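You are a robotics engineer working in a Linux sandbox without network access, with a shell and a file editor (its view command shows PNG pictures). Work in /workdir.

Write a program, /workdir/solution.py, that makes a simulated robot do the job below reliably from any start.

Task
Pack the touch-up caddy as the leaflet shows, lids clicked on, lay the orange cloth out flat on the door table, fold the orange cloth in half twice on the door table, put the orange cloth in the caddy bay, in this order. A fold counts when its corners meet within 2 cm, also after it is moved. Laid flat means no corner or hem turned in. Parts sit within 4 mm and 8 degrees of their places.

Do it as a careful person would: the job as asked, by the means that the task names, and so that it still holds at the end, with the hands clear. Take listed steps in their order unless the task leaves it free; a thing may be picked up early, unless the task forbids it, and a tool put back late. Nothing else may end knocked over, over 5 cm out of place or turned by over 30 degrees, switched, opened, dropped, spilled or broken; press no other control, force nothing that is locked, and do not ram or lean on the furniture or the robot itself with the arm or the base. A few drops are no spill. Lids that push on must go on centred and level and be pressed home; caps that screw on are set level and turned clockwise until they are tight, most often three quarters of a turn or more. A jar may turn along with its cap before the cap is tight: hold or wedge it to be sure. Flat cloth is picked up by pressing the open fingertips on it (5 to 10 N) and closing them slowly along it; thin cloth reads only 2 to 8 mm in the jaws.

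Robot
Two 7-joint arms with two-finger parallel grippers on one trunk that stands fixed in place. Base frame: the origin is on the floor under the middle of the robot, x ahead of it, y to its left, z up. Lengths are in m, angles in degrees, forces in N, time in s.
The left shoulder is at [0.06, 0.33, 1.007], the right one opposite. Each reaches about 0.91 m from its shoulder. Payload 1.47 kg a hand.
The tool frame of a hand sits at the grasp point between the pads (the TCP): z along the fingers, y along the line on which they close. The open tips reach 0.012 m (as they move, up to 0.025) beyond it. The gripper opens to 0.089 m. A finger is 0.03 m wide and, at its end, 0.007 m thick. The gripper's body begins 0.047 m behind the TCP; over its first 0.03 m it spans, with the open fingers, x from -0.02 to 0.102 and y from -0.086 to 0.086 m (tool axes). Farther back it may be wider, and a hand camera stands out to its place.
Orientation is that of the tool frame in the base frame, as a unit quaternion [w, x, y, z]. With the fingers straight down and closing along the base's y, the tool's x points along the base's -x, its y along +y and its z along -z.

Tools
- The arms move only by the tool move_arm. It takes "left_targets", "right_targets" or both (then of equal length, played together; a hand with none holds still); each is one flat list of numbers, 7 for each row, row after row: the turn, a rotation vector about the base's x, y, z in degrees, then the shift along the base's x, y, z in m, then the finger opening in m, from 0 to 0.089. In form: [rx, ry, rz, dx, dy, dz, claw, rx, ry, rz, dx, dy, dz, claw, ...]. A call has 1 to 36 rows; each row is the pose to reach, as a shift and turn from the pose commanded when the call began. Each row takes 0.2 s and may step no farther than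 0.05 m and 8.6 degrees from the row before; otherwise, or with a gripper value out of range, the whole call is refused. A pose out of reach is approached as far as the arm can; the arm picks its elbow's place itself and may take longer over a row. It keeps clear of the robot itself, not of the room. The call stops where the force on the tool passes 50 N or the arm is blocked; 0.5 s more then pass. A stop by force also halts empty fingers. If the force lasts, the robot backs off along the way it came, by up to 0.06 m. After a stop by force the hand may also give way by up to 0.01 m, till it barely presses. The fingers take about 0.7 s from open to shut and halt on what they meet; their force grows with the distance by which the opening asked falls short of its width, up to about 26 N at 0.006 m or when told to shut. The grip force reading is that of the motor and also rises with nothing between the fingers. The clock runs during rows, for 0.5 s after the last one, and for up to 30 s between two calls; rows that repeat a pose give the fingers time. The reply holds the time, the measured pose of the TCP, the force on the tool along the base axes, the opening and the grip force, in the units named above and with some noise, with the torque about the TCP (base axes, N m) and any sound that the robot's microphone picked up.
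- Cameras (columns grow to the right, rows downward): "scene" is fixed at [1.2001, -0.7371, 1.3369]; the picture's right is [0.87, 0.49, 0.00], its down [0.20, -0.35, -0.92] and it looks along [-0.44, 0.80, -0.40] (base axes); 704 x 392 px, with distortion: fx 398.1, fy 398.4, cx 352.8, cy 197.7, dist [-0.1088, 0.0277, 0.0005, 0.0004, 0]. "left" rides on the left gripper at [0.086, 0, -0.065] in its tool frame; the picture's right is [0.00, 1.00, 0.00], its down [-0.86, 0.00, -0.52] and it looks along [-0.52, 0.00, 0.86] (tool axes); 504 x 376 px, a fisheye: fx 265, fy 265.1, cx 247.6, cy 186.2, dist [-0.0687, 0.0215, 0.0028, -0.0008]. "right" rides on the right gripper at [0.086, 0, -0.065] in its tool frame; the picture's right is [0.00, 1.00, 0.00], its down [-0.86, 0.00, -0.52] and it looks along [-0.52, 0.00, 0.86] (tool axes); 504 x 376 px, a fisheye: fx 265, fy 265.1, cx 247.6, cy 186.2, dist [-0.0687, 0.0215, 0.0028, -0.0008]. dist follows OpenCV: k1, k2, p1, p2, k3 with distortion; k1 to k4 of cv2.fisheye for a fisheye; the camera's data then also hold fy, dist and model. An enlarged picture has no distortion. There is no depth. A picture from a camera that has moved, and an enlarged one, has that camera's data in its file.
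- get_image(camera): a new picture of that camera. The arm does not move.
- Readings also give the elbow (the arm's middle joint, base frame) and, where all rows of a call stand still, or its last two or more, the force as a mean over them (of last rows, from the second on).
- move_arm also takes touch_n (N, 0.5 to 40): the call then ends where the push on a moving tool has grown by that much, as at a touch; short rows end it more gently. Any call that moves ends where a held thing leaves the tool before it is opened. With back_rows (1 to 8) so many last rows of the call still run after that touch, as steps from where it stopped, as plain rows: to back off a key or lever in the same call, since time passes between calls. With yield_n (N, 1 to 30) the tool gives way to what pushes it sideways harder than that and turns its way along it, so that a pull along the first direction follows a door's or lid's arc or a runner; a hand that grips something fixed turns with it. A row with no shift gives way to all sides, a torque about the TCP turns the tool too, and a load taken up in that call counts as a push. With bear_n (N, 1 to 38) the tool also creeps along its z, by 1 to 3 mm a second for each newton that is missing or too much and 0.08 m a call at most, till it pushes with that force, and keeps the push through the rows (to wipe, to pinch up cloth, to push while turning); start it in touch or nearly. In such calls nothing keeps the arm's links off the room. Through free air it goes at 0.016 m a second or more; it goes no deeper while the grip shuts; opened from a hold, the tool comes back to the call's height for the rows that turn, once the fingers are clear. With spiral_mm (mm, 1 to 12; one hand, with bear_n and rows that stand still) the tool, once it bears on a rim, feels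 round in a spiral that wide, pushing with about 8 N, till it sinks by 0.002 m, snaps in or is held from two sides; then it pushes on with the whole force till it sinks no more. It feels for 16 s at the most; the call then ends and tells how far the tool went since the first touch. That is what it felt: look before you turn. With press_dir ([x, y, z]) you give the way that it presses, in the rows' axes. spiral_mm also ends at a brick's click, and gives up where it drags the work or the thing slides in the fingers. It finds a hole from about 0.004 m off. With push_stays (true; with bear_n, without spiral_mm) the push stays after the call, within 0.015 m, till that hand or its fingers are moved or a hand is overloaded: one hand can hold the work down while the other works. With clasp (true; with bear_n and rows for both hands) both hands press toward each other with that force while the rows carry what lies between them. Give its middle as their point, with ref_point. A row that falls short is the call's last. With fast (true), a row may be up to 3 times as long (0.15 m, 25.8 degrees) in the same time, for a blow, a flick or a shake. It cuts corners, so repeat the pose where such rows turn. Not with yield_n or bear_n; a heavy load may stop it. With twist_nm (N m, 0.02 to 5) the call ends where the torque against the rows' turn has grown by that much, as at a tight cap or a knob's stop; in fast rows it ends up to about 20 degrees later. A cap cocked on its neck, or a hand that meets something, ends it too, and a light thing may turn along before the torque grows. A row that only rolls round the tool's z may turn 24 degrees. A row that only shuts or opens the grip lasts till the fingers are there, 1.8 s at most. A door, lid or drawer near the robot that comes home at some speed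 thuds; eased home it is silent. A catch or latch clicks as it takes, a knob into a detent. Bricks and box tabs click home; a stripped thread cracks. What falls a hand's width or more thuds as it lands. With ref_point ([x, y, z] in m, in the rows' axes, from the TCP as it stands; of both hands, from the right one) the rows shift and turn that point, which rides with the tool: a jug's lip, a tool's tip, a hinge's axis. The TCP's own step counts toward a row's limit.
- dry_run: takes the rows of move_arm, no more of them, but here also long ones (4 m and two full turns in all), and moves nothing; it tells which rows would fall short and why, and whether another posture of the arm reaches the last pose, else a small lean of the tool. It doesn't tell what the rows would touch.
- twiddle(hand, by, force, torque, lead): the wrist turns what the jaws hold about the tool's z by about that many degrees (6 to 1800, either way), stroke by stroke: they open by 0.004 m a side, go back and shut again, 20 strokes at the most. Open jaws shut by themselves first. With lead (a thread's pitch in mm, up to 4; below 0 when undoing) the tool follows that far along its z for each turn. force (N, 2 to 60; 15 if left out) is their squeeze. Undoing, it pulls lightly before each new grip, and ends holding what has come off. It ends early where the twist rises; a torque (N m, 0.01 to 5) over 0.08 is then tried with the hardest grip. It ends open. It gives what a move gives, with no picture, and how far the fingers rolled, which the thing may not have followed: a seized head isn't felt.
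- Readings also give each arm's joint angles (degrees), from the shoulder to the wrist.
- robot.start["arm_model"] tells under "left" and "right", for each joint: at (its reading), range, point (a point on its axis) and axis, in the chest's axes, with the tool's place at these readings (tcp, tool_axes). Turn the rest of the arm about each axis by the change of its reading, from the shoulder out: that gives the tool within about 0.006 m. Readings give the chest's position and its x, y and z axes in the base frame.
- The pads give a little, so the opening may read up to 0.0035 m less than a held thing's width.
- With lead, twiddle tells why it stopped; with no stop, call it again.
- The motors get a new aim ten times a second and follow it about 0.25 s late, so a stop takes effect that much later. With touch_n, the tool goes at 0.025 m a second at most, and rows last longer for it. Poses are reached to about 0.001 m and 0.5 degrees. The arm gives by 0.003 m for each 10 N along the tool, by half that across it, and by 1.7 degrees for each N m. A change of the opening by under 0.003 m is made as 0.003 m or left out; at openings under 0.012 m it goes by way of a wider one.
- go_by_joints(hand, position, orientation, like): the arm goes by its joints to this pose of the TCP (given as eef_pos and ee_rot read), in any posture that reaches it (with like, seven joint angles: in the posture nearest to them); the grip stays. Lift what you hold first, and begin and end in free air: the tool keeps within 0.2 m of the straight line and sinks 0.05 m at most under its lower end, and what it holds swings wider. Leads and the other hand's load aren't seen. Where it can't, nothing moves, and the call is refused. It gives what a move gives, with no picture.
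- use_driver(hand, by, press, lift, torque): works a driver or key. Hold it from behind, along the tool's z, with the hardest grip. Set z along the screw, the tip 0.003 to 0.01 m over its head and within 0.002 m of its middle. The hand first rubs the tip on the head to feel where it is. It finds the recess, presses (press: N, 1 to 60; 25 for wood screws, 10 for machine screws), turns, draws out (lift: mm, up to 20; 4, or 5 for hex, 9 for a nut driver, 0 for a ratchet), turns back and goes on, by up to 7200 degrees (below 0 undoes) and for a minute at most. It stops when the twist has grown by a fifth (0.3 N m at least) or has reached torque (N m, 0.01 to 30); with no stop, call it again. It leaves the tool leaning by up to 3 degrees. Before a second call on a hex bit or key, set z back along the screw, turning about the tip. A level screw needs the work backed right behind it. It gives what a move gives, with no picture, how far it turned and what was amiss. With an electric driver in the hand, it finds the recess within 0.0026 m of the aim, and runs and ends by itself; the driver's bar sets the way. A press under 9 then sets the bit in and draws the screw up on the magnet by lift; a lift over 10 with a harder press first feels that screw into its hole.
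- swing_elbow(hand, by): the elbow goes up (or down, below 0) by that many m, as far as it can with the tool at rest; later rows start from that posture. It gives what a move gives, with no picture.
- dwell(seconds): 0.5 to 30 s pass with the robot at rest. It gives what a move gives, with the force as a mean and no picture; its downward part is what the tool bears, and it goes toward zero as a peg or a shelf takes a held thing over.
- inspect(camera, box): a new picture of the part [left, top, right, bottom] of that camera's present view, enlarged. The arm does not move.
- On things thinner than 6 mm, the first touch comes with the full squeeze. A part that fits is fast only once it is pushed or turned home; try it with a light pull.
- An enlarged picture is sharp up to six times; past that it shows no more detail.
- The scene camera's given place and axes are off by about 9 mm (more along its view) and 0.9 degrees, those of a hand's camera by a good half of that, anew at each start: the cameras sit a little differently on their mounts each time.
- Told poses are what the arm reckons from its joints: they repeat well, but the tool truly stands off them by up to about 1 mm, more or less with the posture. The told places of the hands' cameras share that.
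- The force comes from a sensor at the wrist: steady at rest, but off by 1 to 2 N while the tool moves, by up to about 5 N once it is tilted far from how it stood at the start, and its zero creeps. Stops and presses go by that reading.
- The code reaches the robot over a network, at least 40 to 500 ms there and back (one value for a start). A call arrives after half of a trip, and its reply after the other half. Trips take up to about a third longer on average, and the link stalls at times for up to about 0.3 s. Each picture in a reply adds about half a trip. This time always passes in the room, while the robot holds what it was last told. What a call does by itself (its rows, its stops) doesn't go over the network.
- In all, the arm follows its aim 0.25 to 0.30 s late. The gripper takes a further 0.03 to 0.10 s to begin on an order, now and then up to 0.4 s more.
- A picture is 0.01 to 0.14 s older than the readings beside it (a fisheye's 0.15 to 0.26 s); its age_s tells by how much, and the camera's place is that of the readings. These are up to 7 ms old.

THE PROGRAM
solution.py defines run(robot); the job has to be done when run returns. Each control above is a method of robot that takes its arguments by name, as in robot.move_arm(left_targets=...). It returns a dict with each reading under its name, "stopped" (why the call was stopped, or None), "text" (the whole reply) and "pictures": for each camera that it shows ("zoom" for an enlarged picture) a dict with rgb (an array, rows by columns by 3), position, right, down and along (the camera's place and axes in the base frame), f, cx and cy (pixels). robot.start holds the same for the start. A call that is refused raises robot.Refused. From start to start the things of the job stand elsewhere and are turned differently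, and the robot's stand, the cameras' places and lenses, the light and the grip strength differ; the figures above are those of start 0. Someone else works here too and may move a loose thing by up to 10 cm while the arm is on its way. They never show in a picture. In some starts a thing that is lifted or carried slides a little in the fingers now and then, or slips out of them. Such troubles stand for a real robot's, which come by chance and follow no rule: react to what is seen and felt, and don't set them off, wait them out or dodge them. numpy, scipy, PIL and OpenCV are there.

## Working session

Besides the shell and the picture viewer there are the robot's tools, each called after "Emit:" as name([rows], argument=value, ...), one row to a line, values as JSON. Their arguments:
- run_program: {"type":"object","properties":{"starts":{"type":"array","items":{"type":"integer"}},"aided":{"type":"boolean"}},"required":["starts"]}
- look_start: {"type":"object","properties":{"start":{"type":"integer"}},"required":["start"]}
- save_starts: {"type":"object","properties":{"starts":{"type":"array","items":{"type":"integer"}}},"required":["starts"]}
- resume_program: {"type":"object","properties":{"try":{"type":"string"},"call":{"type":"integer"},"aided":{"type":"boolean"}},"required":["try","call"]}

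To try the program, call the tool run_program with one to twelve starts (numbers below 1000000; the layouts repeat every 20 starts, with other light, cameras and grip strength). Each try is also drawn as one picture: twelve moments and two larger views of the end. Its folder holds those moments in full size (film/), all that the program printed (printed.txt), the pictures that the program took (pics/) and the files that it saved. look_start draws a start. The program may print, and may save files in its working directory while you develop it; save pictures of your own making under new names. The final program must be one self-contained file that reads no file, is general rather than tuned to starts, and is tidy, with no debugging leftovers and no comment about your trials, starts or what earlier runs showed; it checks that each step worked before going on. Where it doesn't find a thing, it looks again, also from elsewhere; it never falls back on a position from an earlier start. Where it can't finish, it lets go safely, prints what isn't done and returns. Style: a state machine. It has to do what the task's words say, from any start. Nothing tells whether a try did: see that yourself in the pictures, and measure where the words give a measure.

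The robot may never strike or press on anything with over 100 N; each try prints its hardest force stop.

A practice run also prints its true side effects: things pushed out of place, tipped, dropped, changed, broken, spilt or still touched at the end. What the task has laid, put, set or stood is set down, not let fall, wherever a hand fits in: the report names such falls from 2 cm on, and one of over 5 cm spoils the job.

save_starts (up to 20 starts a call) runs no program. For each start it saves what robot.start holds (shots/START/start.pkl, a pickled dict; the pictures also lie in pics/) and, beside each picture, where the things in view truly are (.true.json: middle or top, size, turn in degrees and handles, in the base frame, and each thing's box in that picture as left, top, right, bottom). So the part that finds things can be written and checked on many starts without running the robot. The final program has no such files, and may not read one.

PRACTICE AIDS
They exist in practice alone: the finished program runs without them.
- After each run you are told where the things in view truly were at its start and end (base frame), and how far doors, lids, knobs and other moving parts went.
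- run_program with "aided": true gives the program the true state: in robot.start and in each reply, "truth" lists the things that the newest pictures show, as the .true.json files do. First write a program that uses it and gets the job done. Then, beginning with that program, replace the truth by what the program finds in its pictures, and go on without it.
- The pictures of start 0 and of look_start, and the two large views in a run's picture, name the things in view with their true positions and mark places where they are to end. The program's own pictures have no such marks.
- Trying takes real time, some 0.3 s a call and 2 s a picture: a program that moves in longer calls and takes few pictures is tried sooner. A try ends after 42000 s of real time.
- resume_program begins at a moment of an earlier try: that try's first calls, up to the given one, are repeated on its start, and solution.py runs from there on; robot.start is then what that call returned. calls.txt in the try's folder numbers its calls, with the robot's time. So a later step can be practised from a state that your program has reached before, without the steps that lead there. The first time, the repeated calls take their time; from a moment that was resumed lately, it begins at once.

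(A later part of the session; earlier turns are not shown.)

```bash
cd /workdir; for s in 41 42 43 44 45 47; do echo "=== $s"; grep -E "SEE|taut|pinch|stroke|one hand|ERROR|!move|folded|scoop|stowed|not done|Trouble" runs/028_start$s/log.txt | cut -c1-200; done
```

```text
=== 41
  !move 239.7 {'left': array([ 2., -0.,  5.])} []
  !move 240.8 {'left': array([-2.,  1., -5.])} []
  !move 332.1 {'left': array([0., 1., 6.])} []
  !move 397.4 {'left': array([1., 2., 6.])} []
  !move 463.5 {'left': array([0., 0., 6.])} []
  !move 529.8 {'left': array([-0.,  0.,  6.])} []
ERROR Traceback (most recent call last):
    raise Trouble(f'the {waiting[0].colour} {waiting[0].kind.name} could not be packed')
<run_path>.Trouble: the sage jar could not be packed
SEE 0 find_heap None t 654.4 share 0.205 sides [140. 171. 129. 125.] gaps [21. 16. 16. 16.] 0.2 d [ 98. 115. 114.  84. 188. 151.] z [ 1.  1. 44. 12.]
pinch None [([0.67, 0.386], -47, 0, 0.0028)]
one hand [0.696 0.411] 118 26 -90.0
SEE 1 find_heap one hand t 680.5 share 0.453 sides [178. 291. 190. 208.] gaps [22. 35.  6.  1.] 0.42 d [119. 181. 203. 167. 263. 140.] z [1. 1. 1. 1.]
SEE 2 look_at_cloth one hand t 708.0 share 0.459 sides [179. 292. 196. 207.] gaps [21. 37.  6.  0.] 0.42 d [119. 181. 203. 167. 263. 140.] z [1. 1. 1. 1.]
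pinch None [([0.63, 0.43], -79, 0, 0.002)]
one hand [0.594 0.424] 107 9 2.842170943040401e-14
SEE 3 look_at_cloth one hand t 732.8 share 0.503 sides [168. 364. 213. 275.] gaps [25. 56. 31. 43.] 0.49 d [133.  50. 218. 180. 346. 168.] z [1. 3. 1. 2.]
pinch None [([0.565, 0.246], 10, 0, 0.002), ([0.622, -0.064], 10, 0, 0.002)]
taut diagonal True 0.327 0.002 0.002
SEE 4 look_at_cloth diagonal t 756.9 share 0.480 sides [297. 299. 283. 299.] gaps [205.  15.   4.   5.] 0.49 d [296.  34. 285. 264. 414. 296.] z [3. 1. 1. 8.]
pinch None [([0.455, 0.283], 39, 0, 0.002), ([0.601, 0.101], 39, 2, 0.0024)]
taut hem False 0.223 0.002 0.0024
SEE 5 look_at_cloth hem t 782.7 share 1.006 sides [308. 311. 312. 310.] gaps [7. 5. 9. 1.] 0.97 d [306. 438. 310. 302. 431. 311.] z [2. 2. 2. 2.]
> stroke_corners 782.7
stroke right [ 0.42  -0.042] 0.006614448594320496 -48.439014804046934 0.0
SEE 6 look_at_cloth hem t 795.1 share 1.008 sides [312. 312. 308. 308.] gaps [4. 4. 9. 1.] 0.98 d [304. 437. 314. 302. 436. 315.] z [2. 2. 2. 3.]
pinch None [([0.683, -0.058], -92, 20, 0.002), ([0.431, -0.048], -92, 0, 0.002)]
taut square False 0.225 0.002 0.002
SEE 7 look_at_cloth square t 828.3 share 1.017 sides [311. 311. 313. 312.] gaps [10.  1.  4.  3.] 1.0 d [306. 441. 312. 307. 436. 315.] z [3. 2. 1. 7.]
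> stroke_corners 828.3
stroke left [0.421 0.266] 0.009677199937442186 44.843555627655434 0.0
SEE 8 look_at_cloth square t 843.4 share 1.020 sides [312. 315. 310. 310.] gaps [6. 1. 3. 3.] 0.99 d [312. 439. 308. 312. 442. 314.] z [3. 2. 1. 7.]
pinch None [([0.548, 0.278], 91, 0, 0.002), ([0.552, -0.006], 91, 0, 0.002)]
folded 0.002 0.002
SEE 10 check_first_fold None t 874.1 share 0.520 sides [313. 157. 319. 158.] gaps [4. 4. 5. 0.] 0.51 d [  5. 311. 313. 311. 314.   5.] z [4. 1. 1. 5.]
pinch None [([0.559, 0.139], 121, 0, 0.0036), ([0.626, 0.027], -59, 0, 0.0028)]
folded 0.0036 0.0028
SEE 12 check_second_fold None t 908.7 share 0.294 sides [158. 187. 176. 165.] gaps [ 3. 35. 15.  3.] 0.29 d [49. 19. 18. 35. 42.  7.] z [1. 1. 1. 1.]
=== 42
  !move 276.4 {'left': array([ -0.,  -0., -13.])} []
  !move 280.5 {'left': array([ -0.,  -1., -20.])} []
SEE 0 find_heap None t 316.4 share 0.245 sides [182. 112. 186. 149.] gaps [24. 15. 12. 27.] 0.26 d [ 82.  97. 117.  81. 198. 190.] z [ 1.  4. 31. 12.]
pinch None [([0.735, 0.284], -86, 0, 0.0019)]
one hand [0.771 0.287] 106 12 -90.0
SEE 1 find_heap one hand t 340.7 share 0.179 sides [ 84. 242. 145. 260.] gaps [ 3. 67. 15. 35.] 0.3 d [ 52. 216. 102. 167.  76. 197.] z [1. 1. 1. 1.]
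SEE 2 look_at_cloth one hand t 365.7 share 0.270 sides [221.  80.  86. 234.] gaps [15. 15. 15.  1.] 0.3 d [ 52. 216. 102. 167.  76. 197.] z [1. 1. 1. 1.]
pinch None [([0.65, 0.476], 73, 0, 0.0022)]
one hand [0.633 0.508] 91 3 45.0
SEE 3 look_at_cloth one hand t 390.5 share 0.331 sides [131. 242. 131. 274.] gaps [21. 29. 26.  6.] 0.35 d [ 35. 286. 183. 278. 170. 111.] z [7. 1. 1. 1.]
pinch None [([0.59, 0.051], -29, 0, 0.0022)]
one hand [0.573 0.019] 96 4 0.0
SEE 4 look_at_cloth one hand t 413.8 share 0.318 sides [107. 264. 161. 277.] gaps [17. 25.  7. 31.] 0.33 d [ 64. 278. 174. 305. 202. 104.] z [1. 5. 1. 1.]
pinch None [([0.515, 0.091], 52, 0, 0.0015)]
one hand [0.487 0.113] 94 2 0.0
SEE 5 look_at_cloth one hand t 437.6 share 0.309 sides [133. 387. 166. 313.] gaps [89. 48.  3. 15.] 0.32 d [ 72. 361. 139. 290.  79. 238.] z [1. 8. 1. 1.]
pinch None [([0.616, 0.278], 11, 0, 0.0015), ([0.659, 0.051], 11, 8, 0.0019)]
taut hem False 0.234 0.0015 0.0019
  !move 455.6 {'left': array([0., 0., 1.]), 'right': array([ 1., -0.,  6.])} []
  !move 459.1 {'left': array([ 0.,  1., -1.]), 'right': array([-0.,  0., -6.])} []
SEE 6 look_at_cloth hem t 464.1 share 0.758 sides [341. 358. 298. 307.] gaps [  7.  44. 138.  57.] 0.74 d [305. 362. 159. 284. 235. 203.] z [3. 5. 4. 2.]
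pinch None [([0.463, 0.085], 30, 0, 0.0019), ([0.592, -0.135], 30, 0, 0.0019)]
taut square True 0.222 0.0019 0.0019
SEE 7 look_at_cloth square t 490.4 share 0.973 sides [312. 300. 302. 306.] gaps [8. 1. 8. 4.] 0.94 d [310. 436. 304. 300. 422. 299.] z [1. 6. 1. 6.]
> stroke_corners 490.4
stroke right [ 0.384 -0.097] 0.00846297830458646 -42.42083911347356 0.0
stroke left [0.687 0.226] 0.007977522330643652 -43.92167851748647 0.0
SEE 8 look_at_cloth square t 514.8 share 0.979 sides [315. 304. 294. 308.] gaps [4. 1. 2. 4.] 0.95 d [308. 450. 301. 313. 422. 311.] z [1. 4. 1. 6.]
pinch None [([0.691, 0.206], -3, 0, 0.0019), ([0.679, -0.041], -3, 2, 0.0019)]
taut square False 0.222 0.0019 0.0019
SEE 9 look_at_cloth square t 540.5 share 1.021 sides [315. 309. 310. 313.] gaps [2. 3. 2. 4.] 0.99 d [312. 444. 313. 313. 440. 312.] z [1. 7. 1. 6.]
pinch None [([0.574, 0.204], 90, 0, 0.0019), ([0.575, -0.08], 90, 0, 0.0019)]
folded 0.0019 0.0019
SEE 11 check_first_fold None t 581.5 share 0.518 sides [312. 157. 317. 157.] gaps [2. 2. 4. 1.] 0.52 d [315. 315.   5.   2. 312. 312.] z [3. 1. 2. 7.]
pinch None [([0.554, 0.096], 121, 0, 0.0104), ([0.619, -0.014], -59, 0, 0.0033)]
folded 0.0085 0.0033
SEE 13 check_second_fold None t 607.6 share 0.271 sides [157. 158. 171. 160.] gaps [ 2.  5. 17.  3.] 0.26 d [22. 23. 14.  3.  8. 10.] z [2. 1. 4. 1.]
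> take_folded 607.6
scoop None 0.0033 [-0.6  0.   1.4]
SHOT 14 scooped 0.0033 0.0888 [[0.488, -0.03, 0.882], [0.499, -0.051, 0.881], [0.495, -0.053, 0.884], [0.495, -0.043, 0.881]]
stowed 0.003
SEE 18 check_bay None t 633.4 share 0.260 sides [168. 159. 152. 157.] gaps [13. 15.  6.  4.] 0.25 d [19. 27. 13. 10. 15. 18.] z [6. 6. 6. 6.]
=== 43
  !move 187.4 {'left': array([0., 1., 6.])} []
  !move 188.5 {'left': array([-1., -2., -7.])} []
  !move 271.3 {'left': array([ -0.,   0., -13.])} []
  !move 275.6 {'left': array([ -0.,  -1., -21.])} ['heard: snap']
  !move 280.1 {'left': array([ -1.,  -1., -24.])} []
  !move 284.4 {'left': array([ -1.,  -0., -25.])} []
  !move 327.2 {'left': array([ -0.,  -0., -14.])} []
  !move 331.6 {'left': array([ -1.,  -1., -22.])} []
  !move 378.7 {'left': array([ -1.,  -0., -15.])} []
SEE 0 find_heap None t 420.5 share 0.317 sides [177. 174. 238. 136.] gaps [15. 31.  3. 21.] 0.32 d [102. 136. 138.  89. 236. 233.] z [1. 2. 7. 1.]
SEE 1 look_at_cloth None t 449.5 share 0.311 sides [175. 160. 248. 118.] gaps [10. 26. 15. 15.] 0.32 d [102. 136. 138.  89. 236. 233.] z [1. 2. 7. 1.]
pinch None [([0.65, 0.345], -20, 0, 0.002)]
one hand [0.638 0.312] 107 10 0.0
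SEE 2 look_at_cloth one hand t 472.2 share 0.826 sides [358. 339. 314. 320.] gaps [  0.  34. 119.  46.] 0.81 d [208. 229. 228. 315. 436. 315.] z [1. 1. 1. 1.]
pinch None [([0.419, 0.08], 41, 0, 0.002), ([0.582, -0.107], 41, 0, 0.002)]
taut square True 0.222 0.002 0.002
SEE 3 look_at_cloth square t 496.2 share 0.967 sides [320. 294. 297. 316.] gaps [10. 23.  7.  5.] 0.94 d [252. 390. 291. 312. 432. 312.] z [1. 1. 1. 1.]
> stroke_corners 496.2
stroke right [ 0.378 -0.052] 0.010394193903320484 -44.951677929054654 0.0
stroke right [ 0.672 -0.045] 0.023157392953312955 42.35340498667557 0.0
stroke left [0.702 0.251] 0.006578792719267224 -49.11547181083171 0.0
SEE 4 look_at_cloth square t 533.8 share 1.017 sides [312. 307. 312. 313.] gaps [2. 6. 4. 3.] 0.99 d [315. 444. 312. 317. 445. 313.] z [1. 1. 1. 1.]
pinch None [([0.576, 0.268], 87, 0, 0.002), ([0.561, -0.016], 87, 0, 0.002)]
folded 0.002 0.002
SEE 6 check_first_fold None t 563.7 share 0.521 sides [314. 158. 318. 156.] gaps [3. 3. 3. 1.] 0.52 d [316. 321.   4.   5. 313. 318.] z [1. 2. 1. 1.]
pinch None [([0.556, 0.14], 120, 0, 0.0112), ([0.62, 0.029], -60, 0, 0.0028)]
folded 0.0115 0.0028
SEE 8 check_second_fold None t 594.0 share 0.284 sides [155. 172. 172. 163.] gaps [ 3.  9. 17.  1.] 0.28 d [14. 25.  4. 22. 16. 22.] z [1. 1. 1. 1.]
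> take_folded 594.0
scoop None 0.0112 [ 0.  -0.3 -1.1]
SHOT 9 scooped 0.0112 0.0888 [[0.489, -0.002, 0.881], [0.494, -0.016, 0.881], [0.513, -0.008, 0.881], [0.492, 0.001, 0.881]]
stowed 0.0104
SEE 13 check_bay None t 620.7 share 0.273 sides [178. 331.  77. 241.] gaps [37. 39. 44. 22.] 0.27 d [ 19. 155.  87. 136.  68.  71.] z [ 8.  6.  5. 18.]
=== 44
  !move 262.5 {'left': array([-196.,  119.,   -4.])} ['row 5 (left hand): the held thing left the tool; the commanded pose is now the measured one']
  !move 453.9 {'left': array([-1., -1., -5.])} ['the left forearm leant on something, up to 18 N']
ERROR Traceback (most recent call last):
    raise Trouble(f'the {waiting[0].colour} {waiting[0].kind.name} could not be packed')
<run_path>.Trouble: the black lid could not be packed
SEE 0 find_heap None t 496.6 share 0.299 sides [218. 110. 240. 172.] gaps [15. 18.  4. 47.] 0.28 d [101. 119. 142.  75. 241. 233.] z [ 1.  1. 46.  1.]
pinch None [([0.642, 0.307], -20, 0, 0.002)]
one hand [0.629 0.273] 110 10 90.0
SEE 1 find_heap one hand t 523.5 share 0.524 sides [173. 307. 225. 319.] gaps [51. 23. 64. 21.] 0.51 d [ 90. 196. 264. 230. 344. 199.] z [1. 1. 1. 1.]
SEE 2 look_at_cloth one hand t 549.3 share 0.533 sides [191. 315. 231. 310.] gaps [60. 21. 71.  7.] 0.51 d [ 90. 196. 264. 230. 344. 199.] z [1. 1. 1. 1.]
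pinch None [([0.551, 0.45], 47, 0, 0.002)]
one hand [0.525 0.475] 101 4 0.0
SEE 3 look_at_cloth one hand t 574.8 share 0.481 sides [183. 251. 228. 417.] gaps [106.   0.  23.  45.] 0.46 d [265. 183. 142. 308. 391. 172.] z [1. 1. 2. 1.]
pinch None [([0.589, 0.358], -23, 0, 0.0024), ([0.495, 0.132], -23, 0, 0.002)]
taut hem True 0.22 0.0024 0.002
SEE 4 look_at_cloth hem t 600.6 share 0.989 sides [292. 311. 317. 315.] gaps [3. 8. 9. 4.] 0.97 d [305. 437. 306. 305. 428. 308.] z [1. 3. 1. 3.]
> stroke_corners 600.6
stroke right [ 0.383 -0.048] 0.008124352296587605 -40.34927558094296 0.0
stroke right [ 0.698 -0.017] 0.009495893204105271 50.369061284992654 2.0
SEE 5 look_at_cloth hem t 625.4 share 1.012 sides [311. 308. 310. 313.] gaps [4. 4. 6. 5.] 0.98 d [311. 440. 309. 311. 438. 310.] z [1. 2. 1. 3.]
pinch None [([0.539, 0.208], 97, 0, 0.002), ([0.572, -0.072], 97, 0, 0.002)]
folded 0.002 0.002
SEE 7 check_first_fold None t 654.1 share 0.516 sides [312. 158. 317. 155.] gaps [2. 6. 3. 1.] 0.51 d [  3. 315. 313. 314. 312.   5.] z [2. 1. 1. 4.]
pinch None [([0.556, 0.147], 121, 0, 0.0027), ([0.621, 0.037], -59, 0, 0.0032)]
folded 0.0027 0.0032
SEE 9 check_second_fold None t 687.6 share 0.266 sides [159. 160. 161. 160.] gaps [13.  5.  6.  3.] 0.26 d [ 7.  3.  9.  8. 13.  8.] z [4. 2. 1. 1.]
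> take_folded 687.6
scoop None 0.0027 [-0.6 -0.8  0.7]
SHOT 10 scooped 0.0027 0.0888 [[0.502, 0.013, 0.883], [0.504, 0.02, 0.883], [0.502, 0.011, 0.882], [0.494, 0.012, 0.881]]
stowed 0.0027
SEE 14 check_bay None t 715.2 share 0.250 sides [165. 159. 138. 159.] gaps [ 5.  6.  2. 19.] 0.24 d [11.  5.  8.  6.  7.  6.] z [7. 7. 6. 5.]
=== 45
  !move 287.3 {'left': array([ -0.,  -1., -16.])} []
  !move 291.8 {'left': array([ -1.,  -1., -23.])} []
  !move 408.5 {'left': array([ -0.,   0., -10.])} []
  !move 413.1 {'left': array([ -1.,   0., -11.])} []
  !move 417.6 {'left': array([-1., -0., -9.])} []
  !move 422.5 {'left': array([-0., -0., -9.])} []
ERROR Traceback (most recent call last):
    raise Trouble(f'the {waiting[0].colour} {waiting[0].kind.name} could not be packed')
<run_path>.Trouble: the black lid could not be packed
SEE 0 find_heap None t 485.4 share 0.274 sides [164. 134. 205. 155.] gaps [27.  1. 29. 19.] 0.27 d [ 92.  88. 152.  65. 235. 196.] z [ 1.  8. 30. 32.]
pinch None [([0.719, 0.378], -64, 0, 0.0027)]
one hand [0.751 0.393] 113 14 -90.0
SEE 1 find_heap one hand t 512.0 share 0.439 sides [162. 290. 188. 230.] gaps [14. 22. 43. 10.] 0.42 d [ 61. 195. 217. 233. 274. 132.] z [ 0. 19. 13.  1.]
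SEE 2 look_at_cloth one hand t 542.7 share 0.438 sides [163. 292. 189. 227.] gaps [15. 25. 41. 10.] 0.42 d [ 61. 195. 217. 233. 274. 132.] z [ 0. 19. 13.  1.]
pinch None [([0.626, 0.387], -59, 0, 0.002)]
one hand [0.595 0.369] 112 12 2.842170943040401e-14
SEE 3 look_at_cloth one hand t 566.4 share 0.647 sides [339. 294. 298. 346.] gaps [157.  18.  20.  80.] 0.63 d [233. 114. 250. 223. 414. 192.] z [1. 9. 1. 1.]
pinch None [([0.509, 0.242], 12, 0, 0.0024), ([0.583, -0.102], 12, 0, 0.002)]
taut diagonal True 0.368 0.0024 0.002
SEE 4 look_at_cloth diagonal t 590.3 share 0.649 sides [334. 298. 304. 299.] gaps [184.   4.   3.   5.] 0.64 d [295. 103. 309. 241. 444. 247.] z [1. 1. 1. 4.]
pinch None [([0.634, 0.098], -40, 0, 0.002), ([0.475, -0.092], -40, 0, 0.002)]
taut hem False 0.224 0.002 0.002
SEE 5 look_at_cloth hem t 614.4 share 0.994 sides [310. 308. 306. 307.] gaps [6. 2. 7. 3.] 0.96 d [308. 433. 310. 314. 434. 294.] z [1. 1. 8. 3.]
> stroke_corners 614.4
stroke left [0.419 0.26 ] 0.006230009868144947 48.914693731437666 0.0
stroke right [ 0.749 -0.029] 0.007364668563481776 48.64018753682217 12.0
SEE 6 look_at_cloth hem t 640.3 share 1.004 sides [307. 307. 311. 312.] gaps [4. 2. 1. 4.] 0.97 d [310. 432. 311. 313. 445. 306.] z [1. 1. 9. 3.]
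pinch None [([0.567, 0.257], 94, 0, 0.002), ([0.587, -0.021], 94, 0, 0.002)]
folded 0.002 0.002
SEE 8 check_first_fold None t 672.1 share 0.520 sides [309. 154. 323. 159.] gaps [1. 5. 6. 3.] 0.51 d [  9. 308. 315. 316. 323.   8.] z [4. 4. 1. 4.]
pinch None [([0.558, 0.143], 121, -6, 0.0027), ([0.624, 0.034], -59, -6, 0.0076)]
folded 0.0027 0.002
SEE 10 check_second_fold None t 702.6 share 0.298 sides [171. 164. 187. 163.] gaps [ 2.  8. 30. 15.] 0.29 d [77. 47.  7. 31. 70. 41.] z [ 1. 12.  5.  1.]
=== 47
  !move 320.4 {'left': array([0., 1., 5.])} []
  !move 321.4 {'left': array([-1., -1., -6.])} []
  !move 418.4 {'left': array([ 1., -0.,  6.])} []
  !move 474.5 {'left': array([ -0.,  -0., -13.])} ['heard: snap']
  !move 479.0 {'left': array([ -1.,  -1., -22.])} []
  !move 484.4 {'left': array([ -0.,  -0., -25.])} []
  !move 488.7 {'left': array([ -1.,  -1., -25.])} []
SEE 0 find_heap None t 514.5 share 0.299 sides [190. 152. 244. 145.] gaps [17. 38. 15. 25.] 0.29 d [101. 119. 135.  73. 230. 216.] z [ 1.  1. 24. 33.]
pinch None [([0.707, 0.45], -16, 0, 0.0032)]
one hand [0.717 0.484] 113 21 -90.0
SEE 1 find_heap one hand t 541.0 share 0.325 sides [246. 194. 199. 142.] gaps [53.  1. 18. 11.] 0.32 d [205.  53. 123. 196. 282.  96.] z [ 7.  1. 22.  2.]
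SEE 2 look_at_cloth one hand t 569.0 share 0.327 sides [242. 189. 203. 144.] gaps [51.  1. 19. 14.] 0.32 d [205.  53. 123. 196. 282.  96.] z [ 7.  1. 22.  2.]
pinch None [([0.675, 0.486], 69, 0, 0.0029)]
one hand [0.641 0.499] 111 12 -2.842170943040401e-14
SEE 3 look_at_cloth one hand t 594.0 share 0.340 sides [ 96. 269. 134. 323.] gaps [ 0. 23. 18. 14.] 0.35 d [179. 134. 211. 283. 337.  83.] z [ 1.  1. 13.  4.]
pinch None [([0.634, 0.332], 11, 0, 0.0032), ([0.682, 0.097], 11, 18, 0.002)]
taut hem False 0.236 0.0036 0.002
SEE 4 look_at_cloth hem t 620.1 share 0.535 sides [244. 308. 247. 371.] gaps [108. 104.  44.  23.] 0.53 d [294. 260. 215. 301. 336.  79.] z [ 6.  1. 13.  1.]
pinch None [([0.653, 0.281], 16, 0, 0.0036), ([0.732, -0.003], 16, 14, 0.002)]
taut diagonal False 0.314 0.0036 0.002
SEE 5 look_at_cloth diagonal t 646.0 share 0.590 sides [312. 349. 279. 278.] gaps [ 15.  41. 157.  28.] 0.57 d [310. 150. 272. 269. 366. 137.] z [7. 4. 1. 9.]
pinch None [([0.491, 0.142], 39, 0, 0.002), ([0.648, -0.052], 39, 0, 0.0023)]
taut hem True 0.221 0.002 0.0023
SEE 6 look_at_cloth hem t 672.1 share 0.974 sides [305. 301. 305. 314.] gaps [ 5.  0. 19.  6.] 0.95 d [305. 426. 301. 298. 424. 297.] z [1. 3. 3. 1.]
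> stroke_corners 672.1
stroke left [0.695 0.272] 0.019127821466314514 -47.445651228689684 0.0
stroke left [0.381 0.276] 0.006030861172493751 44.20908171736522 0.0
SEE 7 look_at_cloth hem t 697.3 share 0.955 sides [311. 286. 306. 306.] gaps [4. 0. 9. 3.] 0.96 d [306. 434. 311. 307. 435. 304.] z [1. 3. 3. 1.]
pinch None [([0.631, 0.031], -91, 0, 0.0023), ([0.405, 0.033], -91, 0, 0.0023)]
taut square False 0.206 0.0023 0.0023
SEE 8 look_at_cloth square t 722.7 share 1.020 sides [312. 311. 314. 311.] gaps [6. 3. 5. 9.] 0.99 d [306. 439. 312. 314. 439. 308.] z [1. 4. 3. 1.]
> stroke_corners 722.7
stroke right [ 0.414 -0.033] 0.00633050707717282 -46.83385022651254 0.0
stroke left [0.423 0.279] 0.008584649566898327 43.072892670725224 0.0
SEE 9 look_at_cloth square t 746.7 share 1.013 sides [311. 309. 313. 309.] gaps [3. 3. 3. 5.] 0.98 d [309. 440. 313. 313. 441. 311.] z [1. 4. 2. 1.]
pinch None [([0.529, 0.276], 90, 0, 0.002), ([0.53, -0.007], 90, 0, 0.002)]
folded 0.002 0.002
SEE 11 check_first_fold None t 773.3 share 0.514 sides [313. 158. 316. 152.] gaps [2. 3. 2. 2.] 0.51 d [  5. 314. 315. 315. 316.   2.] z [1. 6. 7. 6.]
pinch None [([0.556, 0.145], 120, 0, 0.0032), ([0.618, 0.037], -60, 0, 0.0032)]
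folded 0.0032 0.0036
SEE 13 check_second_fold None t 808.1 share 0.273 sides [154. 151. 184. 169.] gaps [12.  3. 27.  3.] 0.28 d [ 6.  7. 42. 12. 48. 37.] z [ 4.  1.  7. 18.]
```

```bash
cd /workdir; for s in 41 45 47 53 58; do echo "=== $s"; tail -n 14 runs/028_start$s/log.txt | cut -c1-220; done
```

```text
=== 41
folded 0.0036 0.0028
> check_second_fold 900.0
  elbow right [145.0, 50.8, -155.9, 130.1, 27.5, 68.9, -17.7]
  -> [9.7, -43.9, -0.9, 131.6, -5.8, 62.5, 10.4]
SEE 12 check_second_fold None t 908.7 share 0.294 sides [158. 187. 176. 165.] gaps [ 3. 35. 15.  3.] 0.29 d [49. 19. 18. 35. 42.  7.] z [1. 1. 1. 1.]
> look_at_cloth 908.7
> check 908.7
stand [0.92 0.09 0.5 ] 0.93 None
> slide 910.5
gusset 0.0028
> check 921.9
stand [ 0.54   0.073 -6.   ] 0.73 ([0.538, 0.073, 1.013], 84.0)
> withdraw 923.5
UNDONE ['packing the sage jar', 'packing the black lid', 'packing the black lid', 'packing the walnut marker', 'folding the cloth twice', 'putting the cloth in the bay'] 925.0
=== 45
folded 0.0027 0.002
> check_second_fold 693.6
  elbow right [143.8, 51.3, -154.5, 129.5, 28.6, 69.9, -17.5]
  -> [9.7, -43.3, 0.0, 130.8, -5.2, 63.4, 11.1]
SEE 10 check_second_fold None t 702.6 share 0.298 sides [171. 164. 187. 163.] gaps [ 2.  8. 30. 15.] 0.29 d [77. 47.  7. 31. 70. 41.] z [ 1. 12.  5.  1.]
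> look_at_cloth 702.6
> check 702.6
stand [0.92  0.095 0.   ] 0.82 None
> slide 704.4
gusset 0.0027
> check 715.5
stand [ 0.504  0.08  -0.5  ] 0.88 ([0.498, 0.079, 1.013], 90.0)
> withdraw 717.1
UNDONE ['packing the black lid', 'packing the walnut marker', 'folding the cloth twice', 'putting the cloth in the bay'] 718.5
=== 47
folded 0.0032 0.0036
> check_second_fold 799.5
  elbow right [145.1, 51.1, -154.6, 129.7, 27.8, 69.3, -16.4]
  -> [9.5, -43.3, 0.7, 130.9, -5.1, 63.0, 11.4]
SEE 13 check_second_fold None t 808.1 share 0.273 sides [154. 151. 184. 169.] gaps [12.  3. 27.  3.] 0.28 d [ 6.  7. 42. 12. 48. 37.] z [ 4.  1.  7. 18.]
> look_at_cloth 808.1
> check 808.1
stand [ 0.92   0.098 -0.5  ] 0.98 None
> slide 809.5
gusset 0.0029
> check 820.8
stand [ 0.498  0.079 -6.5  ] 0.75 ([0.495, 0.081, 1.013], 86.0)
> withdraw 822.4
UNDONE ['folding the cloth twice', 'putting the cloth in the bay'] 823.7
=== 53
  File "solution.py", line 1238, in count_lay
    raise Trouble('the cloth could not be laid out and folded neatly')
<run_path>.Trouble: the cloth could not be laid out and folded neatly

> give_up 1062.6
> bring_back 1067.1
> check 1067.1
stand [ 0.926  0.086 -1.   ] 0.93 None
> slide 1068.9
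gusset 0.0028
> check 1082.5
stand [0.498 0.071 0.   ] 0.67 ([0.496, 0.071, 1.013], 90.0)
> withdraw 1084.3
UNDONE ['packing the black lid', 'packing the walnut marker', 'laying the cloth flat', 'folding the cloth twice', 'putting the cloth in the bay'] 1086.4
=== 58
  File "solution.py", line 1238, in count_lay
    raise Trouble('the cloth could not be laid out and folded neatly')
<run_path>.Trouble: the cloth could not be laid out and folded neatly

> give_up 568.0
> bring_back 570.7
> check 570.7
stand [ 0.926  0.093 -0.5  ] 0.84 None
> slide 572.0
gusset 0.0032
> check 584.0
stand [ 0.506  0.08  -3.5  ] 0.88 ([0.503, 0.078, 1.013], 87.0)
> withdraw 585.6
UNDONE ['laying the cloth flat', 'folding the cloth twice', 'putting the cloth in the bay'] 586.9
```

```bash
cd /workdir; for s in 49 51 53 56 57 58; do echo "=== $s"; grep -E "SEE|taut|stroke |ERROR|folded|scoop |stowed|not done|Trouble:" runs/028_start$s/log.txt | cut -c1-170; done
```

```text
=== 49
SEE 0 find_heap None t 272.0 share 0.315 sides [175. 159. 208. 173.] gaps [28. 27. 28. 21.] 0.32 d [ 98. 125. 132.  77. 226. 224.] z [ 1.  9. 21. 28.]
SEE 1 find_heap one hand t 297.2 share 0.475 sides [217. 155. 286. 206.] gaps [ 7. 10. 28. 15.] 0.47 d [167. 207. 100.  94. 187. 177.] z [4. 1. 1. 1.]
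SEE 2 look_at_cloth one hand t 326.5 share 0.478 sides [221. 153. 285. 207.] gaps [ 5. 11. 30. 18.] 0.47 d [167. 207. 100.  94. 187. 177.] z [4. 1. 1. 1.]
SEE 3 look_at_cloth one hand t 353.0 share 0.548 sides [221. 342. 134. 403.] gaps [15. 35. 16. 58.] 0.54 d [203. 137. 209. 203. 409. 264.] z [2. 1. 1. 1.]
taut diagonal True 0.351 0.002 0.002
SEE 4 look_at_cloth diagonal t 376.2 share 0.573 sides [288. 480. 235. 241.] gaps [ 52.  39. 140.  15.] 0.61 d [289. 104. 290. 240. 407. 216.] z [3. 1. 1. 1.]
taut hem False 0.207 0.002 0.002
SEE 5 look_at_cloth hem t 400.5 share 0.994 sides [315. 315. 301. 303.] gaps [ 6.  2. 13.  5.] 0.96 d [311. 430. 300. 313. 424. 284.] z [1. 4. 6. 1.]
stroke left [0.418 0.156] 0.005665852632737951 48.51922872155805 0.0
stroke right [ 0.745 -0.134] 0.013326009503006601 48.30079898056039 2.0
SEE 6 look_at_cloth hem t 425.3 share 1.003 sides [310. 318. 307. 304.] gaps [2. 2. 4. 5.] 0.97 d [313. 431. 301. 314. 441. 304.] z [1. 4. 6. 1.]
folded 0.002 0.002
SEE 8 check_first_fold None t 458.4 share 0.514 sides [313. 154. 317. 157.] gaps [3. 6. 5. 2.] 0.51 d [ 10. 308. 310. 315. 317.   5.] z [8. 1. 1. 2.]
folded 0.0035 0.0032
SEE 10 check_second_fold None t 487.5 share 0.280 sides [160. 157. 175. 164.] gaps [ 5.  6. 12.  6.] 0.27 d [25. 19. 12.  7. 27. 20.] z [10.  7.  5.  3.]
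> take_folded 487.5
scoop None 0.0032 [ 0.  -0.4  1.2]
stowed 0.0029
SEE 15 check_bay None t 517.6 share 0.277 sides [155. 172. 168. 158.] gaps [ 8. 13.  6.  4.] 0.27 d [24. 24. 15.  3. 18. 15.] z [14. 12. 10.  7.]
=== 51
SEE 0 find_heap None t 313.7 share 0.316 sides [162. 190. 244. 161.] gaps [15. 58.  6. 27.] 0.31 d [ 96. 123. 137.  87. 228. 221.] z [ 1.  1. 40.  0.]
SEE 1 find_heap one hand t 339.2 share 0.201 sides [227. 124. 195.  87.] gaps [12. 43. 15. 14.] 0.33 d [137. 214. 180. 260. 265.  76.] z [1. 1. 4. 1.]
SEE 2 look_at_cloth one hand t 368.0 share 0.196 sides [225. 126. 192.  85.] gaps [11. 49.  0. 15.] 0.33 d [137. 214. 180. 260. 265.  76.] z [1. 1. 4. 1.]
SEE 3 look_at_cloth one hand t 394.3 share 0.408 sides [128. 297. 149. 311.] gaps [20. 18. 15. 13.] 0.41 d [112. 303. 211. 251. 171.  92.] z [1. 1. 1. 1.]
taut diagonal True 0.274 0.0022 0.0022
SEE 4 look_at_cloth diagonal t 418.6 share 0.708 sides [291. 305. 365. 307.] gaps [133.  52.  15.  72.] 0.7 d [305. 297. 262. 188. 209.  46.] z [1. 1. 1. 6.]
taut hem False 0.223 0.0022 0.0022
SEE 5 look_at_cloth hem t 445.7 share 1.003 sides [304. 309. 317. 311.] gaps [3. 9. 6. 2.] 0.97 d [309. 439. 304. 308. 428. 305.] z [1. 1. 6. 1.]
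stroke right [ 0.738 -0.143] 0.008848823991138932 42.225434090404974 0.0
stroke left [0.743 0.174] 0.006257094249525473 -46.49273667713379 0.0
SEE 6 look_at_cloth hem t 475.2 share 1.006 sides [308. 310. 309. 313.] gaps [4. 7. 5. 3.] 0.97 d [311. 444. 309. 312. 432. 305.] z [1. 1. 6. 1.]
folded 0.0022 0.0022
SEE 8 check_first_fold None t 508.7 share 0.520 sides [313. 154. 323. 158.] gaps [3. 5. 7. 1.] 0.52 d [314. 321.   9.   7. 305. 312.] z [2. 3. 1. 1.]
folded 0.0029 0.0029
SEE 10 check_second_fold None t 537.4 share 0.272 sides [155. 157. 170. 162.] gaps [ 3.  2. 13.  2.] 0.27 d [ 8. 25.  7. 18.  7. 21.] z [1. 5. 1. 2.]
> take_folded 537.4
scoop None 0.0032 [0.4 0.5 0.9]
stowed 0.0032
SEE 15 check_bay None t 566.1 share 0.257 sides [162. 165. 149. 155.] gaps [6. 5. 3. 7.] 0.25 d [ 4.  9.  9.  9. 10.  9.] z [ 6. 10.  7.  6.]
=== 53
ERROR Traceback (most recent call last):
<run_path>.Trouble: the black lid could not be packed
SEE 0 find_heap None t 547.5 share 0.288 sides [162. 127. 231. 165.] gaps [22.  9. 26. 16.] 0.28 d [108. 108. 119.  47. 223. 208.] z [ 1. 25. 42.  1.]
SEE 1 find_heap one hand t 575.7 share 0.379 sides [256. 152. 334. 120.] gaps [30. 38. 19. 25.] 0.37 d [110. 104. 239. 157. 344. 215.] z [1. 1. 7. 1.]
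SEE 2 look_at_cloth one hand t 607.4 share 0.385 sides [262. 132. 328. 156.] gaps [42. 21. 33. 27.] 0.37 d [110. 104. 239. 157. 344. 215.] z [1. 1. 7. 1.]
SEE 3 look_at_cloth one hand t 636.9 share 0.553 sides [296. 160. 378. 177.] gaps [40. 29. 21. 25.] 0.55 d [231. 122. 175. 283. 392. 129.] z [1. 1. 5. 6.]
taut diagonal False 0.351 0.0021 0.0021
SEE 4 look_at_cloth diagonal t 669.2 share 0.595 sides [300. 290. 302. 311.] gaps [  3.  24. 184.  15.] 0.58 d [291.  81. 304. 226. 411. 268.] z [1. 1. 1. 1.]
taut hem True 0.221 0.0021 0.0021
SEE 5 look_at_cloth hem t 696.8 share 0.989 sides [305. 307. 311. 311.] gaps [ 6.  3. 14.  0.] 0.95 d [303. 434. 309. 304. 427. 301.] z [ 1. 11.  6.  1.]
stroke left [0.373 0.259] 0.005756794778823937 46.92616137171592 0.0
stroke right [ 0.699 -0.045] 0.013828631603481736 47.00999690854451 0.0
SEE 6 look_at_cloth hem t 727.5 share 0.882 sides [265. 307. 283. 311.] gaps [ 0.  0. 15.  1.] 0.93 d [305. 433. 307. 300. 414. 287.] z [-10.   6.   6. -32.]
taut square False 0.189 0.0023 0.0021
SEE 7 look_at_cloth square t 756.8 share 0.957 sides [324. 310. 276. 315.] gaps [14. 11. 33.  3.] 0.94 d [209. 394. 305. 293. 393. 314.] z [1. 1. 5. 1.]
stroke right [ 0.425 -0.078] 0.014488665454196168 -41.20964701131672 0.0
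stroke right [ 0.732 -0.03 ] 0.010824045151086087 50.84164180473772 8.0
stroke left [0.734 0.246] 0.03296890344822742 -46.222593108602894 0.0
SEE 8 look_at_cloth square t 801.3 share 0.979 sides [325. 313. 276. 316.] gaps [11.  9. 12.  1.] 0.95 d [234. 392. 310. 306. 429. 317.] z [1. 7. 5. 1.]
taut square False 0.219 0.0023 0.0021
SEE 9 look_at_cloth square t 832.3 share 0.893 sides [309. 327. 307. 242.] gaps [ 5. 10. 15. 37.] 0.86 d [180. 384. 305. 262. 354. 317.] z [1. 1. 4. 1.]
taut square False 0.219 0.0023 0.0021
SEE 10 look_at_cloth square t 862.6 share 0.931 sides [318. 323. 312. 257.] gaps [ 3.  9. 10. 40.] 0.9 d [230. 396. 293. 280. 390. 317.] z [1. 1. 4. 4.]
stroke right [ 0.742 -0.039] 0.009179961399461431 39.18740884107092 10.0
stroke left [0.735 0.273] 0.009871055586536937 -46.53372499016129 0.0
stroke left [0.482 0.32 ] 0.03954319066119696 32.173701155863085 0.0
SEE 11 look_at_cloth square t 908.2 share 0.944 sides [317. 330. 304. 274.] gaps [ 1. 18.  9. 42.] 0.91 d [225. 385. 292. 280. 397. 316.] z [2. 1. 4. 4.]
taut square False 0.22 0.0032 0.0028
SEE 12 look_at_cloth square t 944.9 share 0.912 sides [313. 307. 311. 268.] gaps [ 1. 25.  8. 44.] 0.89 d [215. 390. 272. 272. 355. 302.] z [1. 1. 5. 1.]
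stroke right [ 0.71  -0.043] 0.025185317267599754 35.13666804959837 4.0
stroke left [0.734 0.267] 0.007503089852245284 -50.380163494915905 0.0
stroke left [0.472 0.322] 0.043518841648745754 31.126963362829912 0.0
SEE 13 look_at_cloth square t 991.4 share 0.926 sides [314. 322. 315. 259.] gaps [ 0. 39.  7. 34.] 0.9 d [222. 385. 262. 281. 355. 284.] z [1. 1. 5. 1.]
taut square False 0.206 0.0021 0.0021
SEE 14 look_at_cloth square t 1022.3 share 0.910 sides [281. 309. 288. 307.] gaps [19.  7. 17.  1.] 0.88 d [238. 401. 272. 294. 351. 260.] z [ 1. 13.  3.  3.]
stroke right [ 0.42  -0.011] 0.019113981137370683 -53.56739293516205 0.0
stroke right [ 0.727 -0.045] 0.007213253441522785 41.20635723701395 6.0
stroke left [0.756 0.241] 0.01696783372522525 -52.608312348429365 0.0
SEE 15 look_at_cloth square t 1062.6 share 0.920 sides [284. 308. 284. 315.] gaps [20.  8. 13.  4.] 0.88 d [238. 398. 286. 294. 359. 251.] z [ 1. 12.  3.  1.]
ERROR Traceback (most recent call last):
    raise Trouble('the cloth could not be laid out and folded neatly')
<run_path>.Trouble: the cloth could not be laid out and folded neatly
=== 56
ERROR Traceback (most recent call last):
<run_path>.Trouble: the black lid could not be packed
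SEE 0 find_heap None t 395.7 share 0.205 sides [196. 124. 110. 154.] gaps [15. 23. 18. 37.] 0.21 d [ 82. 119.  84.  78. 125. 110.] z [ 1. 14. 29. 54.]
SEE 1 find_heap one hand t 419.2 share 0.272 sides [228. 157. 198.  86.] gaps [40. 15. 15. 15.] 0.28 d [149. 244.  93. 108. 176. 236.] z [ 3.  1.  4. 11.]
SEE 2 look_at_cloth one hand t 445.4 share 0.275 sides [225. 155. 200.  90.] gaps [38. 15. 16. 16.] 0.28 d [149. 244.  93. 108. 176. 236.] z [ 3.  1.  4. 11.]
SEE 3 look_at_cloth one hand t 468.1 share 0.299 sides [109. 214. 262.  84.] gaps [15.  8. 15. 15.] 0.3 d [254. 201.  80. 202. 210. 121.] z [1. 1. 1. 1.]
SEE 4 look_at_cloth one hand t 493.5 share 0.316 sides [290. 149. 274. 118.] gaps [13. 39. 41. 15.] 0.32 d [209.  25. 144. 201. 309. 134.] z [ 1.  6. 14.  8.]
taut diagonal True 0.308 0.0029 0.0023
SEE 5 look_at_cloth diagonal t 517.9 share 0.556 sides [220. 405. 290. 161.] gaps [ 50.  15.  15. 104.] 0.55 d [267. 129. 227. 156. 366. 226.] z [7. 4. 1. 1.]
taut hem False 0.19 0.0021 0.0021
SEE 6 look_at_cloth hem t 542.8 share 0.979 sides [311. 313. 307. 294.] gaps [ 5.  7. 24.  2.] 0.95 d [281. 429. 312. 264. 397. 315.] z [1. 1. 1. 3.]
stroke right [ 0.732 -0.026] 0.006983459627361759 43.21818066544563 8.0
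stroke left [0.738 0.281] 0.023624430014922763 -46.20568789534448 0.0
SEE 7 look_at_cloth hem t 571.4 share 1.006 sides [309. 307. 313. 311.] gaps [ 5.  4. 21.  2.] 0.97 d [284. 436. 310. 282. 404. 313.] z [1. 1. 1. 5.]
taut square False 0.211 0.0021 0.0021
SEE 8 look_at_cloth square t 598.7 share 0.913 sides [299. 275. 312. 289.] gaps [ 4.  1. 11.  1.] 0.88 d [284. 435. 304. 255. 377. 311.] z [ 4. 13.  2.  1.]
stroke right [ 0.741 -0.041] 0.011420216519975126 47.08359598193522 10.0
SEE 9 look_at_cloth square t 612.2 share 0.933 sides [302. 276. 315. 298.] gaps [4. 1. 7. 2.] 0.9 d [286. 435. 311. 255. 386. 314.] z [ 4. 13.  2.  1.]
taut square False 0.208 0.0021 0.0021
SEE 10 look_at_cloth square t 637.6 share 0.889 sides [282. 313. 261. 313.] gaps [2. 4. 0. 5.] 0.87 d [303. 406. 263. 251. 393. 309.] z [ 1. 11.  1.  1.]
taut square False 0.173 0.0021 0.0021
SEE 11 look_at_cloth square t 661.9 share 0.860 sides [313. 268. 303. 266.] gaps [4. 2. 4. 9.] 0.83 d [293. 385. 249. 253. 391. 299.] z [ 1. 15.  2.  1.]
taut square False 0.223 0.0021 0.0021
SEE 12 look_at_cloth square t 688.4 share 1.019 sides [313. 314. 312. 311.] gaps [8. 6. 4. 9.] 0.99 d [308. 434. 303. 311. 440. 313.] z [10.  1.  1.  1.]
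stroke right [ 0.417 -0.035] 0.00752138233162438 -45.88150097911529 0.0
stroke right [ 0.731 -0.038] 0.0056058752021785245 44.4788227784295 8.0
stroke left [0.423 0.278] 0.008510935342712087 44.08767572116554 0.0
SEE 13 look_at_cloth square t 724.5 share 1.013 sides [313. 309. 309. 310.] gaps [6. 7. 3. 4.] 0.98 d [308. 437. 306. 311. 439. 312.] z [11.  1.  1.  1.]
folded 0.0021 0.0021
SEE 15 check_first_fold None t 749.8 share 0.522 sides [313. 157. 320. 157.] gaps [2. 4. 6. 1.] 0.52 d [311. 314.   5.   2. 310. 313.] z [1. 5. 6. 2.]
folded 0.0031 0.0029
SEE 17 check_second_fold None t 779.2 share 0.275 sides [156. 158. 178. 162.] gaps [ 3.  2. 22.  1.] 0.26 d [27. 31. 24.  4.  4.  8.] z [1. 1. 1. 3.]
> take_folded 779.2
scoop None 0.0031 [-0.5 -0.6  3.3]
stowed 0.0031
SEE 22 check_bay None t 805.4 share 0.259 sides [160. 163. 160. 152.] gaps [16. 13.  2.  4.] 0.24 d [29. 26. 18.  4. 11.  8.] z [16.  6.  6.  8.]
=== 57
ERROR Traceback (most recent call last):
<run_path>.Trouble: the sage stick could not be packed
SEE 0 find_heap None t 182.0 share 0.295 sides [183. 131. 221. 165.] gaps [24. 15. 17. 25.] 0.29 d [ 89. 108. 120.  80. 208. 215.] z [1. 6. 1. 1.]
SEE 1 find_heap one hand t 206.6 share 0.463 sides [251. 187. 360. 158.] gaps [15. 53. 21. 38.] 0.45 d [136. 121. 238.  95. 355. 283.] z [1. 1. 1. 4.]
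SEE 2 look_at_cloth one hand t 235.0 share 0.472 sides [252. 186. 361. 165.] gaps [15. 53. 23. 39.] 0.45 d [136. 121. 238.  95. 355. 283.] z [1. 1. 1. 4.]
SEE 3 look_at_cloth one hand t 262.1 share 0.584 sides [325. 273. 299. 321.] gaps [ 15.  30. 147.  46.] 0.57 d [307. 124. 245. 285. 408. 145.] z [1. 1. 1. 6.]
taut diagonal False 0.358 0.0024 0.0019
SEE 4 look_at_cloth diagonal t 288.4 share 0.611 sides [298. 304. 307. 312.] gaps [  2.  24. 187.  23.] 0.59 d [287.  87. 291. 231. 395. 236.] z [2. 1. 1. 1.]
taut hem True 0.207 0.0019 0.0019
SEE 5 look_at_cloth hem t 315.1 share 0.984 sides [311. 300. 308. 310.] gaps [11.  2. 13.  3.] 0.96 d [298. 435. 307. 301. 417. 300.] z [1. 1. 1. 2.]
stroke right [ 0.373 -0.058] 0.010645333716554479 -46.61637392385671 0.0
stroke left [0.696 0.242] 0.012662012100443688 -47.81083475655953 0.0
SEE 6 look_at_cloth hem t 339.8 share 0.896 sides [312. 266. 308. 286.] gaps [0. 2. 6. 1.] 0.94 d [305. 435. 310. 283. 413. 303.] z [ -8. -32.   1.   2.]
taut square False 0.223 0.0019 0.0019
SEE 7 look_at_cloth square t 365.9 share 1.018 sides [312. 311. 309. 315.] gaps [2. 5. 7. 0.] 0.99 d [310. 441. 313. 312. 440. 310.] z [1. 5. 1. 6.]
stroke right [ 0.73  -0.046] 0.006828735223639622 44.958030156066854 6.0
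SEE 8 look_at_cloth square t 380.5 share 1.012 sides [311. 313. 307. 311.] gaps [1. 6. 8. 1.] 0.98 d [309. 444. 313. 313. 436. 309.] z [1. 4. 1. 6.]
folded 0.0019 0.0019
SEE 10 check_first_fold None t 412.6 share 0.530 sides [312. 169. 325. 147.] gaps [ 3. 13.  2.  2.] 0.53 d [311. 300.  13.  39. 323. 313.] z [1. 1. 1. 5.]
folded 0.0024 0.0024
SEE 12 check_second_fold None t 449.3 share 0.294 sides [171. 170. 168. 173.] gaps [ 7. 12. 16. 14.] 0.29 d [ 69.  78.  55. 108.  93.  25.] z [1. 1. 1. 5.]
> take_folded 449.3
scoop None 0.0019 [ 0.  -0.4  0.9]
stowed 0.0019
SEE 17 check_bay None t 475.9 share 0.271 sides [104. 233. 140. 205.] gaps [ 4. 29. 15. 14.] 0.27 d [ 50. 149. 125. 117.  95.  27.] z [ 1.  0. 33. 16.]
=== 58
SEE 0 find_heap None t 319.0 share 0.273 sides [181. 141. 228. 151.] gaps [15. 29. 13. 29.] 0.28 d [ 93. 109. 134.  70. 226. 221.] z [ 1.  1. 33.  4.]
SEE 1 find_heap one hand t 343.4 share 0.354 sides [167. 153. 208. 221.] gaps [ 8. 15. 40.  5.] 0.35 d [ 78.  85.  82.  86. 155. 118.] z [ 7.  0.  3. 15.]
SEE 2 look_at_cloth one hand t 372.2 share 0.354 sides [172. 152. 215. 220.] gaps [15. 15. 41.  3.] 0.35 d [ 78.  85.  82.  86. 155. 118.] z [ 7.  0.  3. 15.]
SEE 3 look_at_cloth one hand t 396.8 share 0.317 sides [229. 191. 298. 125.] gaps [58. 45. 15. 17.] 0.32 d [188. 288. 118. 114.  76. 171.] z [1. 1. 1. 1.]
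SEE 4 look_at_cloth one hand t 421.1 share 0.360 sides [362. 179. 313.  40.] gaps [46. 14.  5. 15.] 0.36 d [100. 325. 161. 233. 103. 181.] z [1. 4. 1. 0.]
taut diagonal True 0.316 0.0036 0.002
SEE 5 look_at_cloth diagonal t 444.3 share 0.337 sides [424. 111. 364. 142.] gaps [ 39.  10. 105.  15.] 0.35 d [146. 406. 228. 278.  89. 246.] z [ 1.  1.  4. 20.]
SEE 6 look_at_cloth one hand t 469.3 share 0.417 sides [220. 157. 419. 241.] gaps [79. 34. 15.  3.] 0.41 d [225. 384. 242. 160. 114. 213.] z [ 8. 21. 12.  1.]
taut diagonal False 0.348 0.002 0.0016
SEE 7 look_at_cloth diagonal t 495.2 share 0.458 sides [258. 209. 205. 392.] gaps [  4. 123.  20.  15.] 0.46 d [212. 360. 225. 282.  14. 278.] z [1. 1. 9. 1.]
taut hem True 0.191 0.002 0.002
SEE 8 look_at_cloth hem t 521.0 share 0.442 sides [266. 290. 261. 246.] gaps [ 21.  34. 143.  22.] 0.44 d [208. 307. 208. 247.  25. 222.] z [1. 5. 1. 1.]
taut diagonal False 0.282 0.0016 0.0016
SEE 9 look_at_cloth diagonal t 544.0 share 0.483 sides [294. 274. 305. 254.] gaps [  8.  25. 180.  15.] 0.48 d [194. 330. 230. 262.  43. 288.] z [ 1.  4. 10.  1.]
taut hem True 0.222 0.0024 0.002
SEE 10 look_at_cloth hem t 568.0 share 0.665 sides [262. 311. 201. 244.] gaps [22.  9.  0. 15.] 0.65 d [151. 395. 278. 247. 224. 275.] z [1. 1. 1. 1.]
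ERROR Traceback (most recent call last):
    raise Trouble('the cloth could not be laid out and folded neatly')
<run_path>.Trouble: the cloth could not be laid out and folded neatly
```

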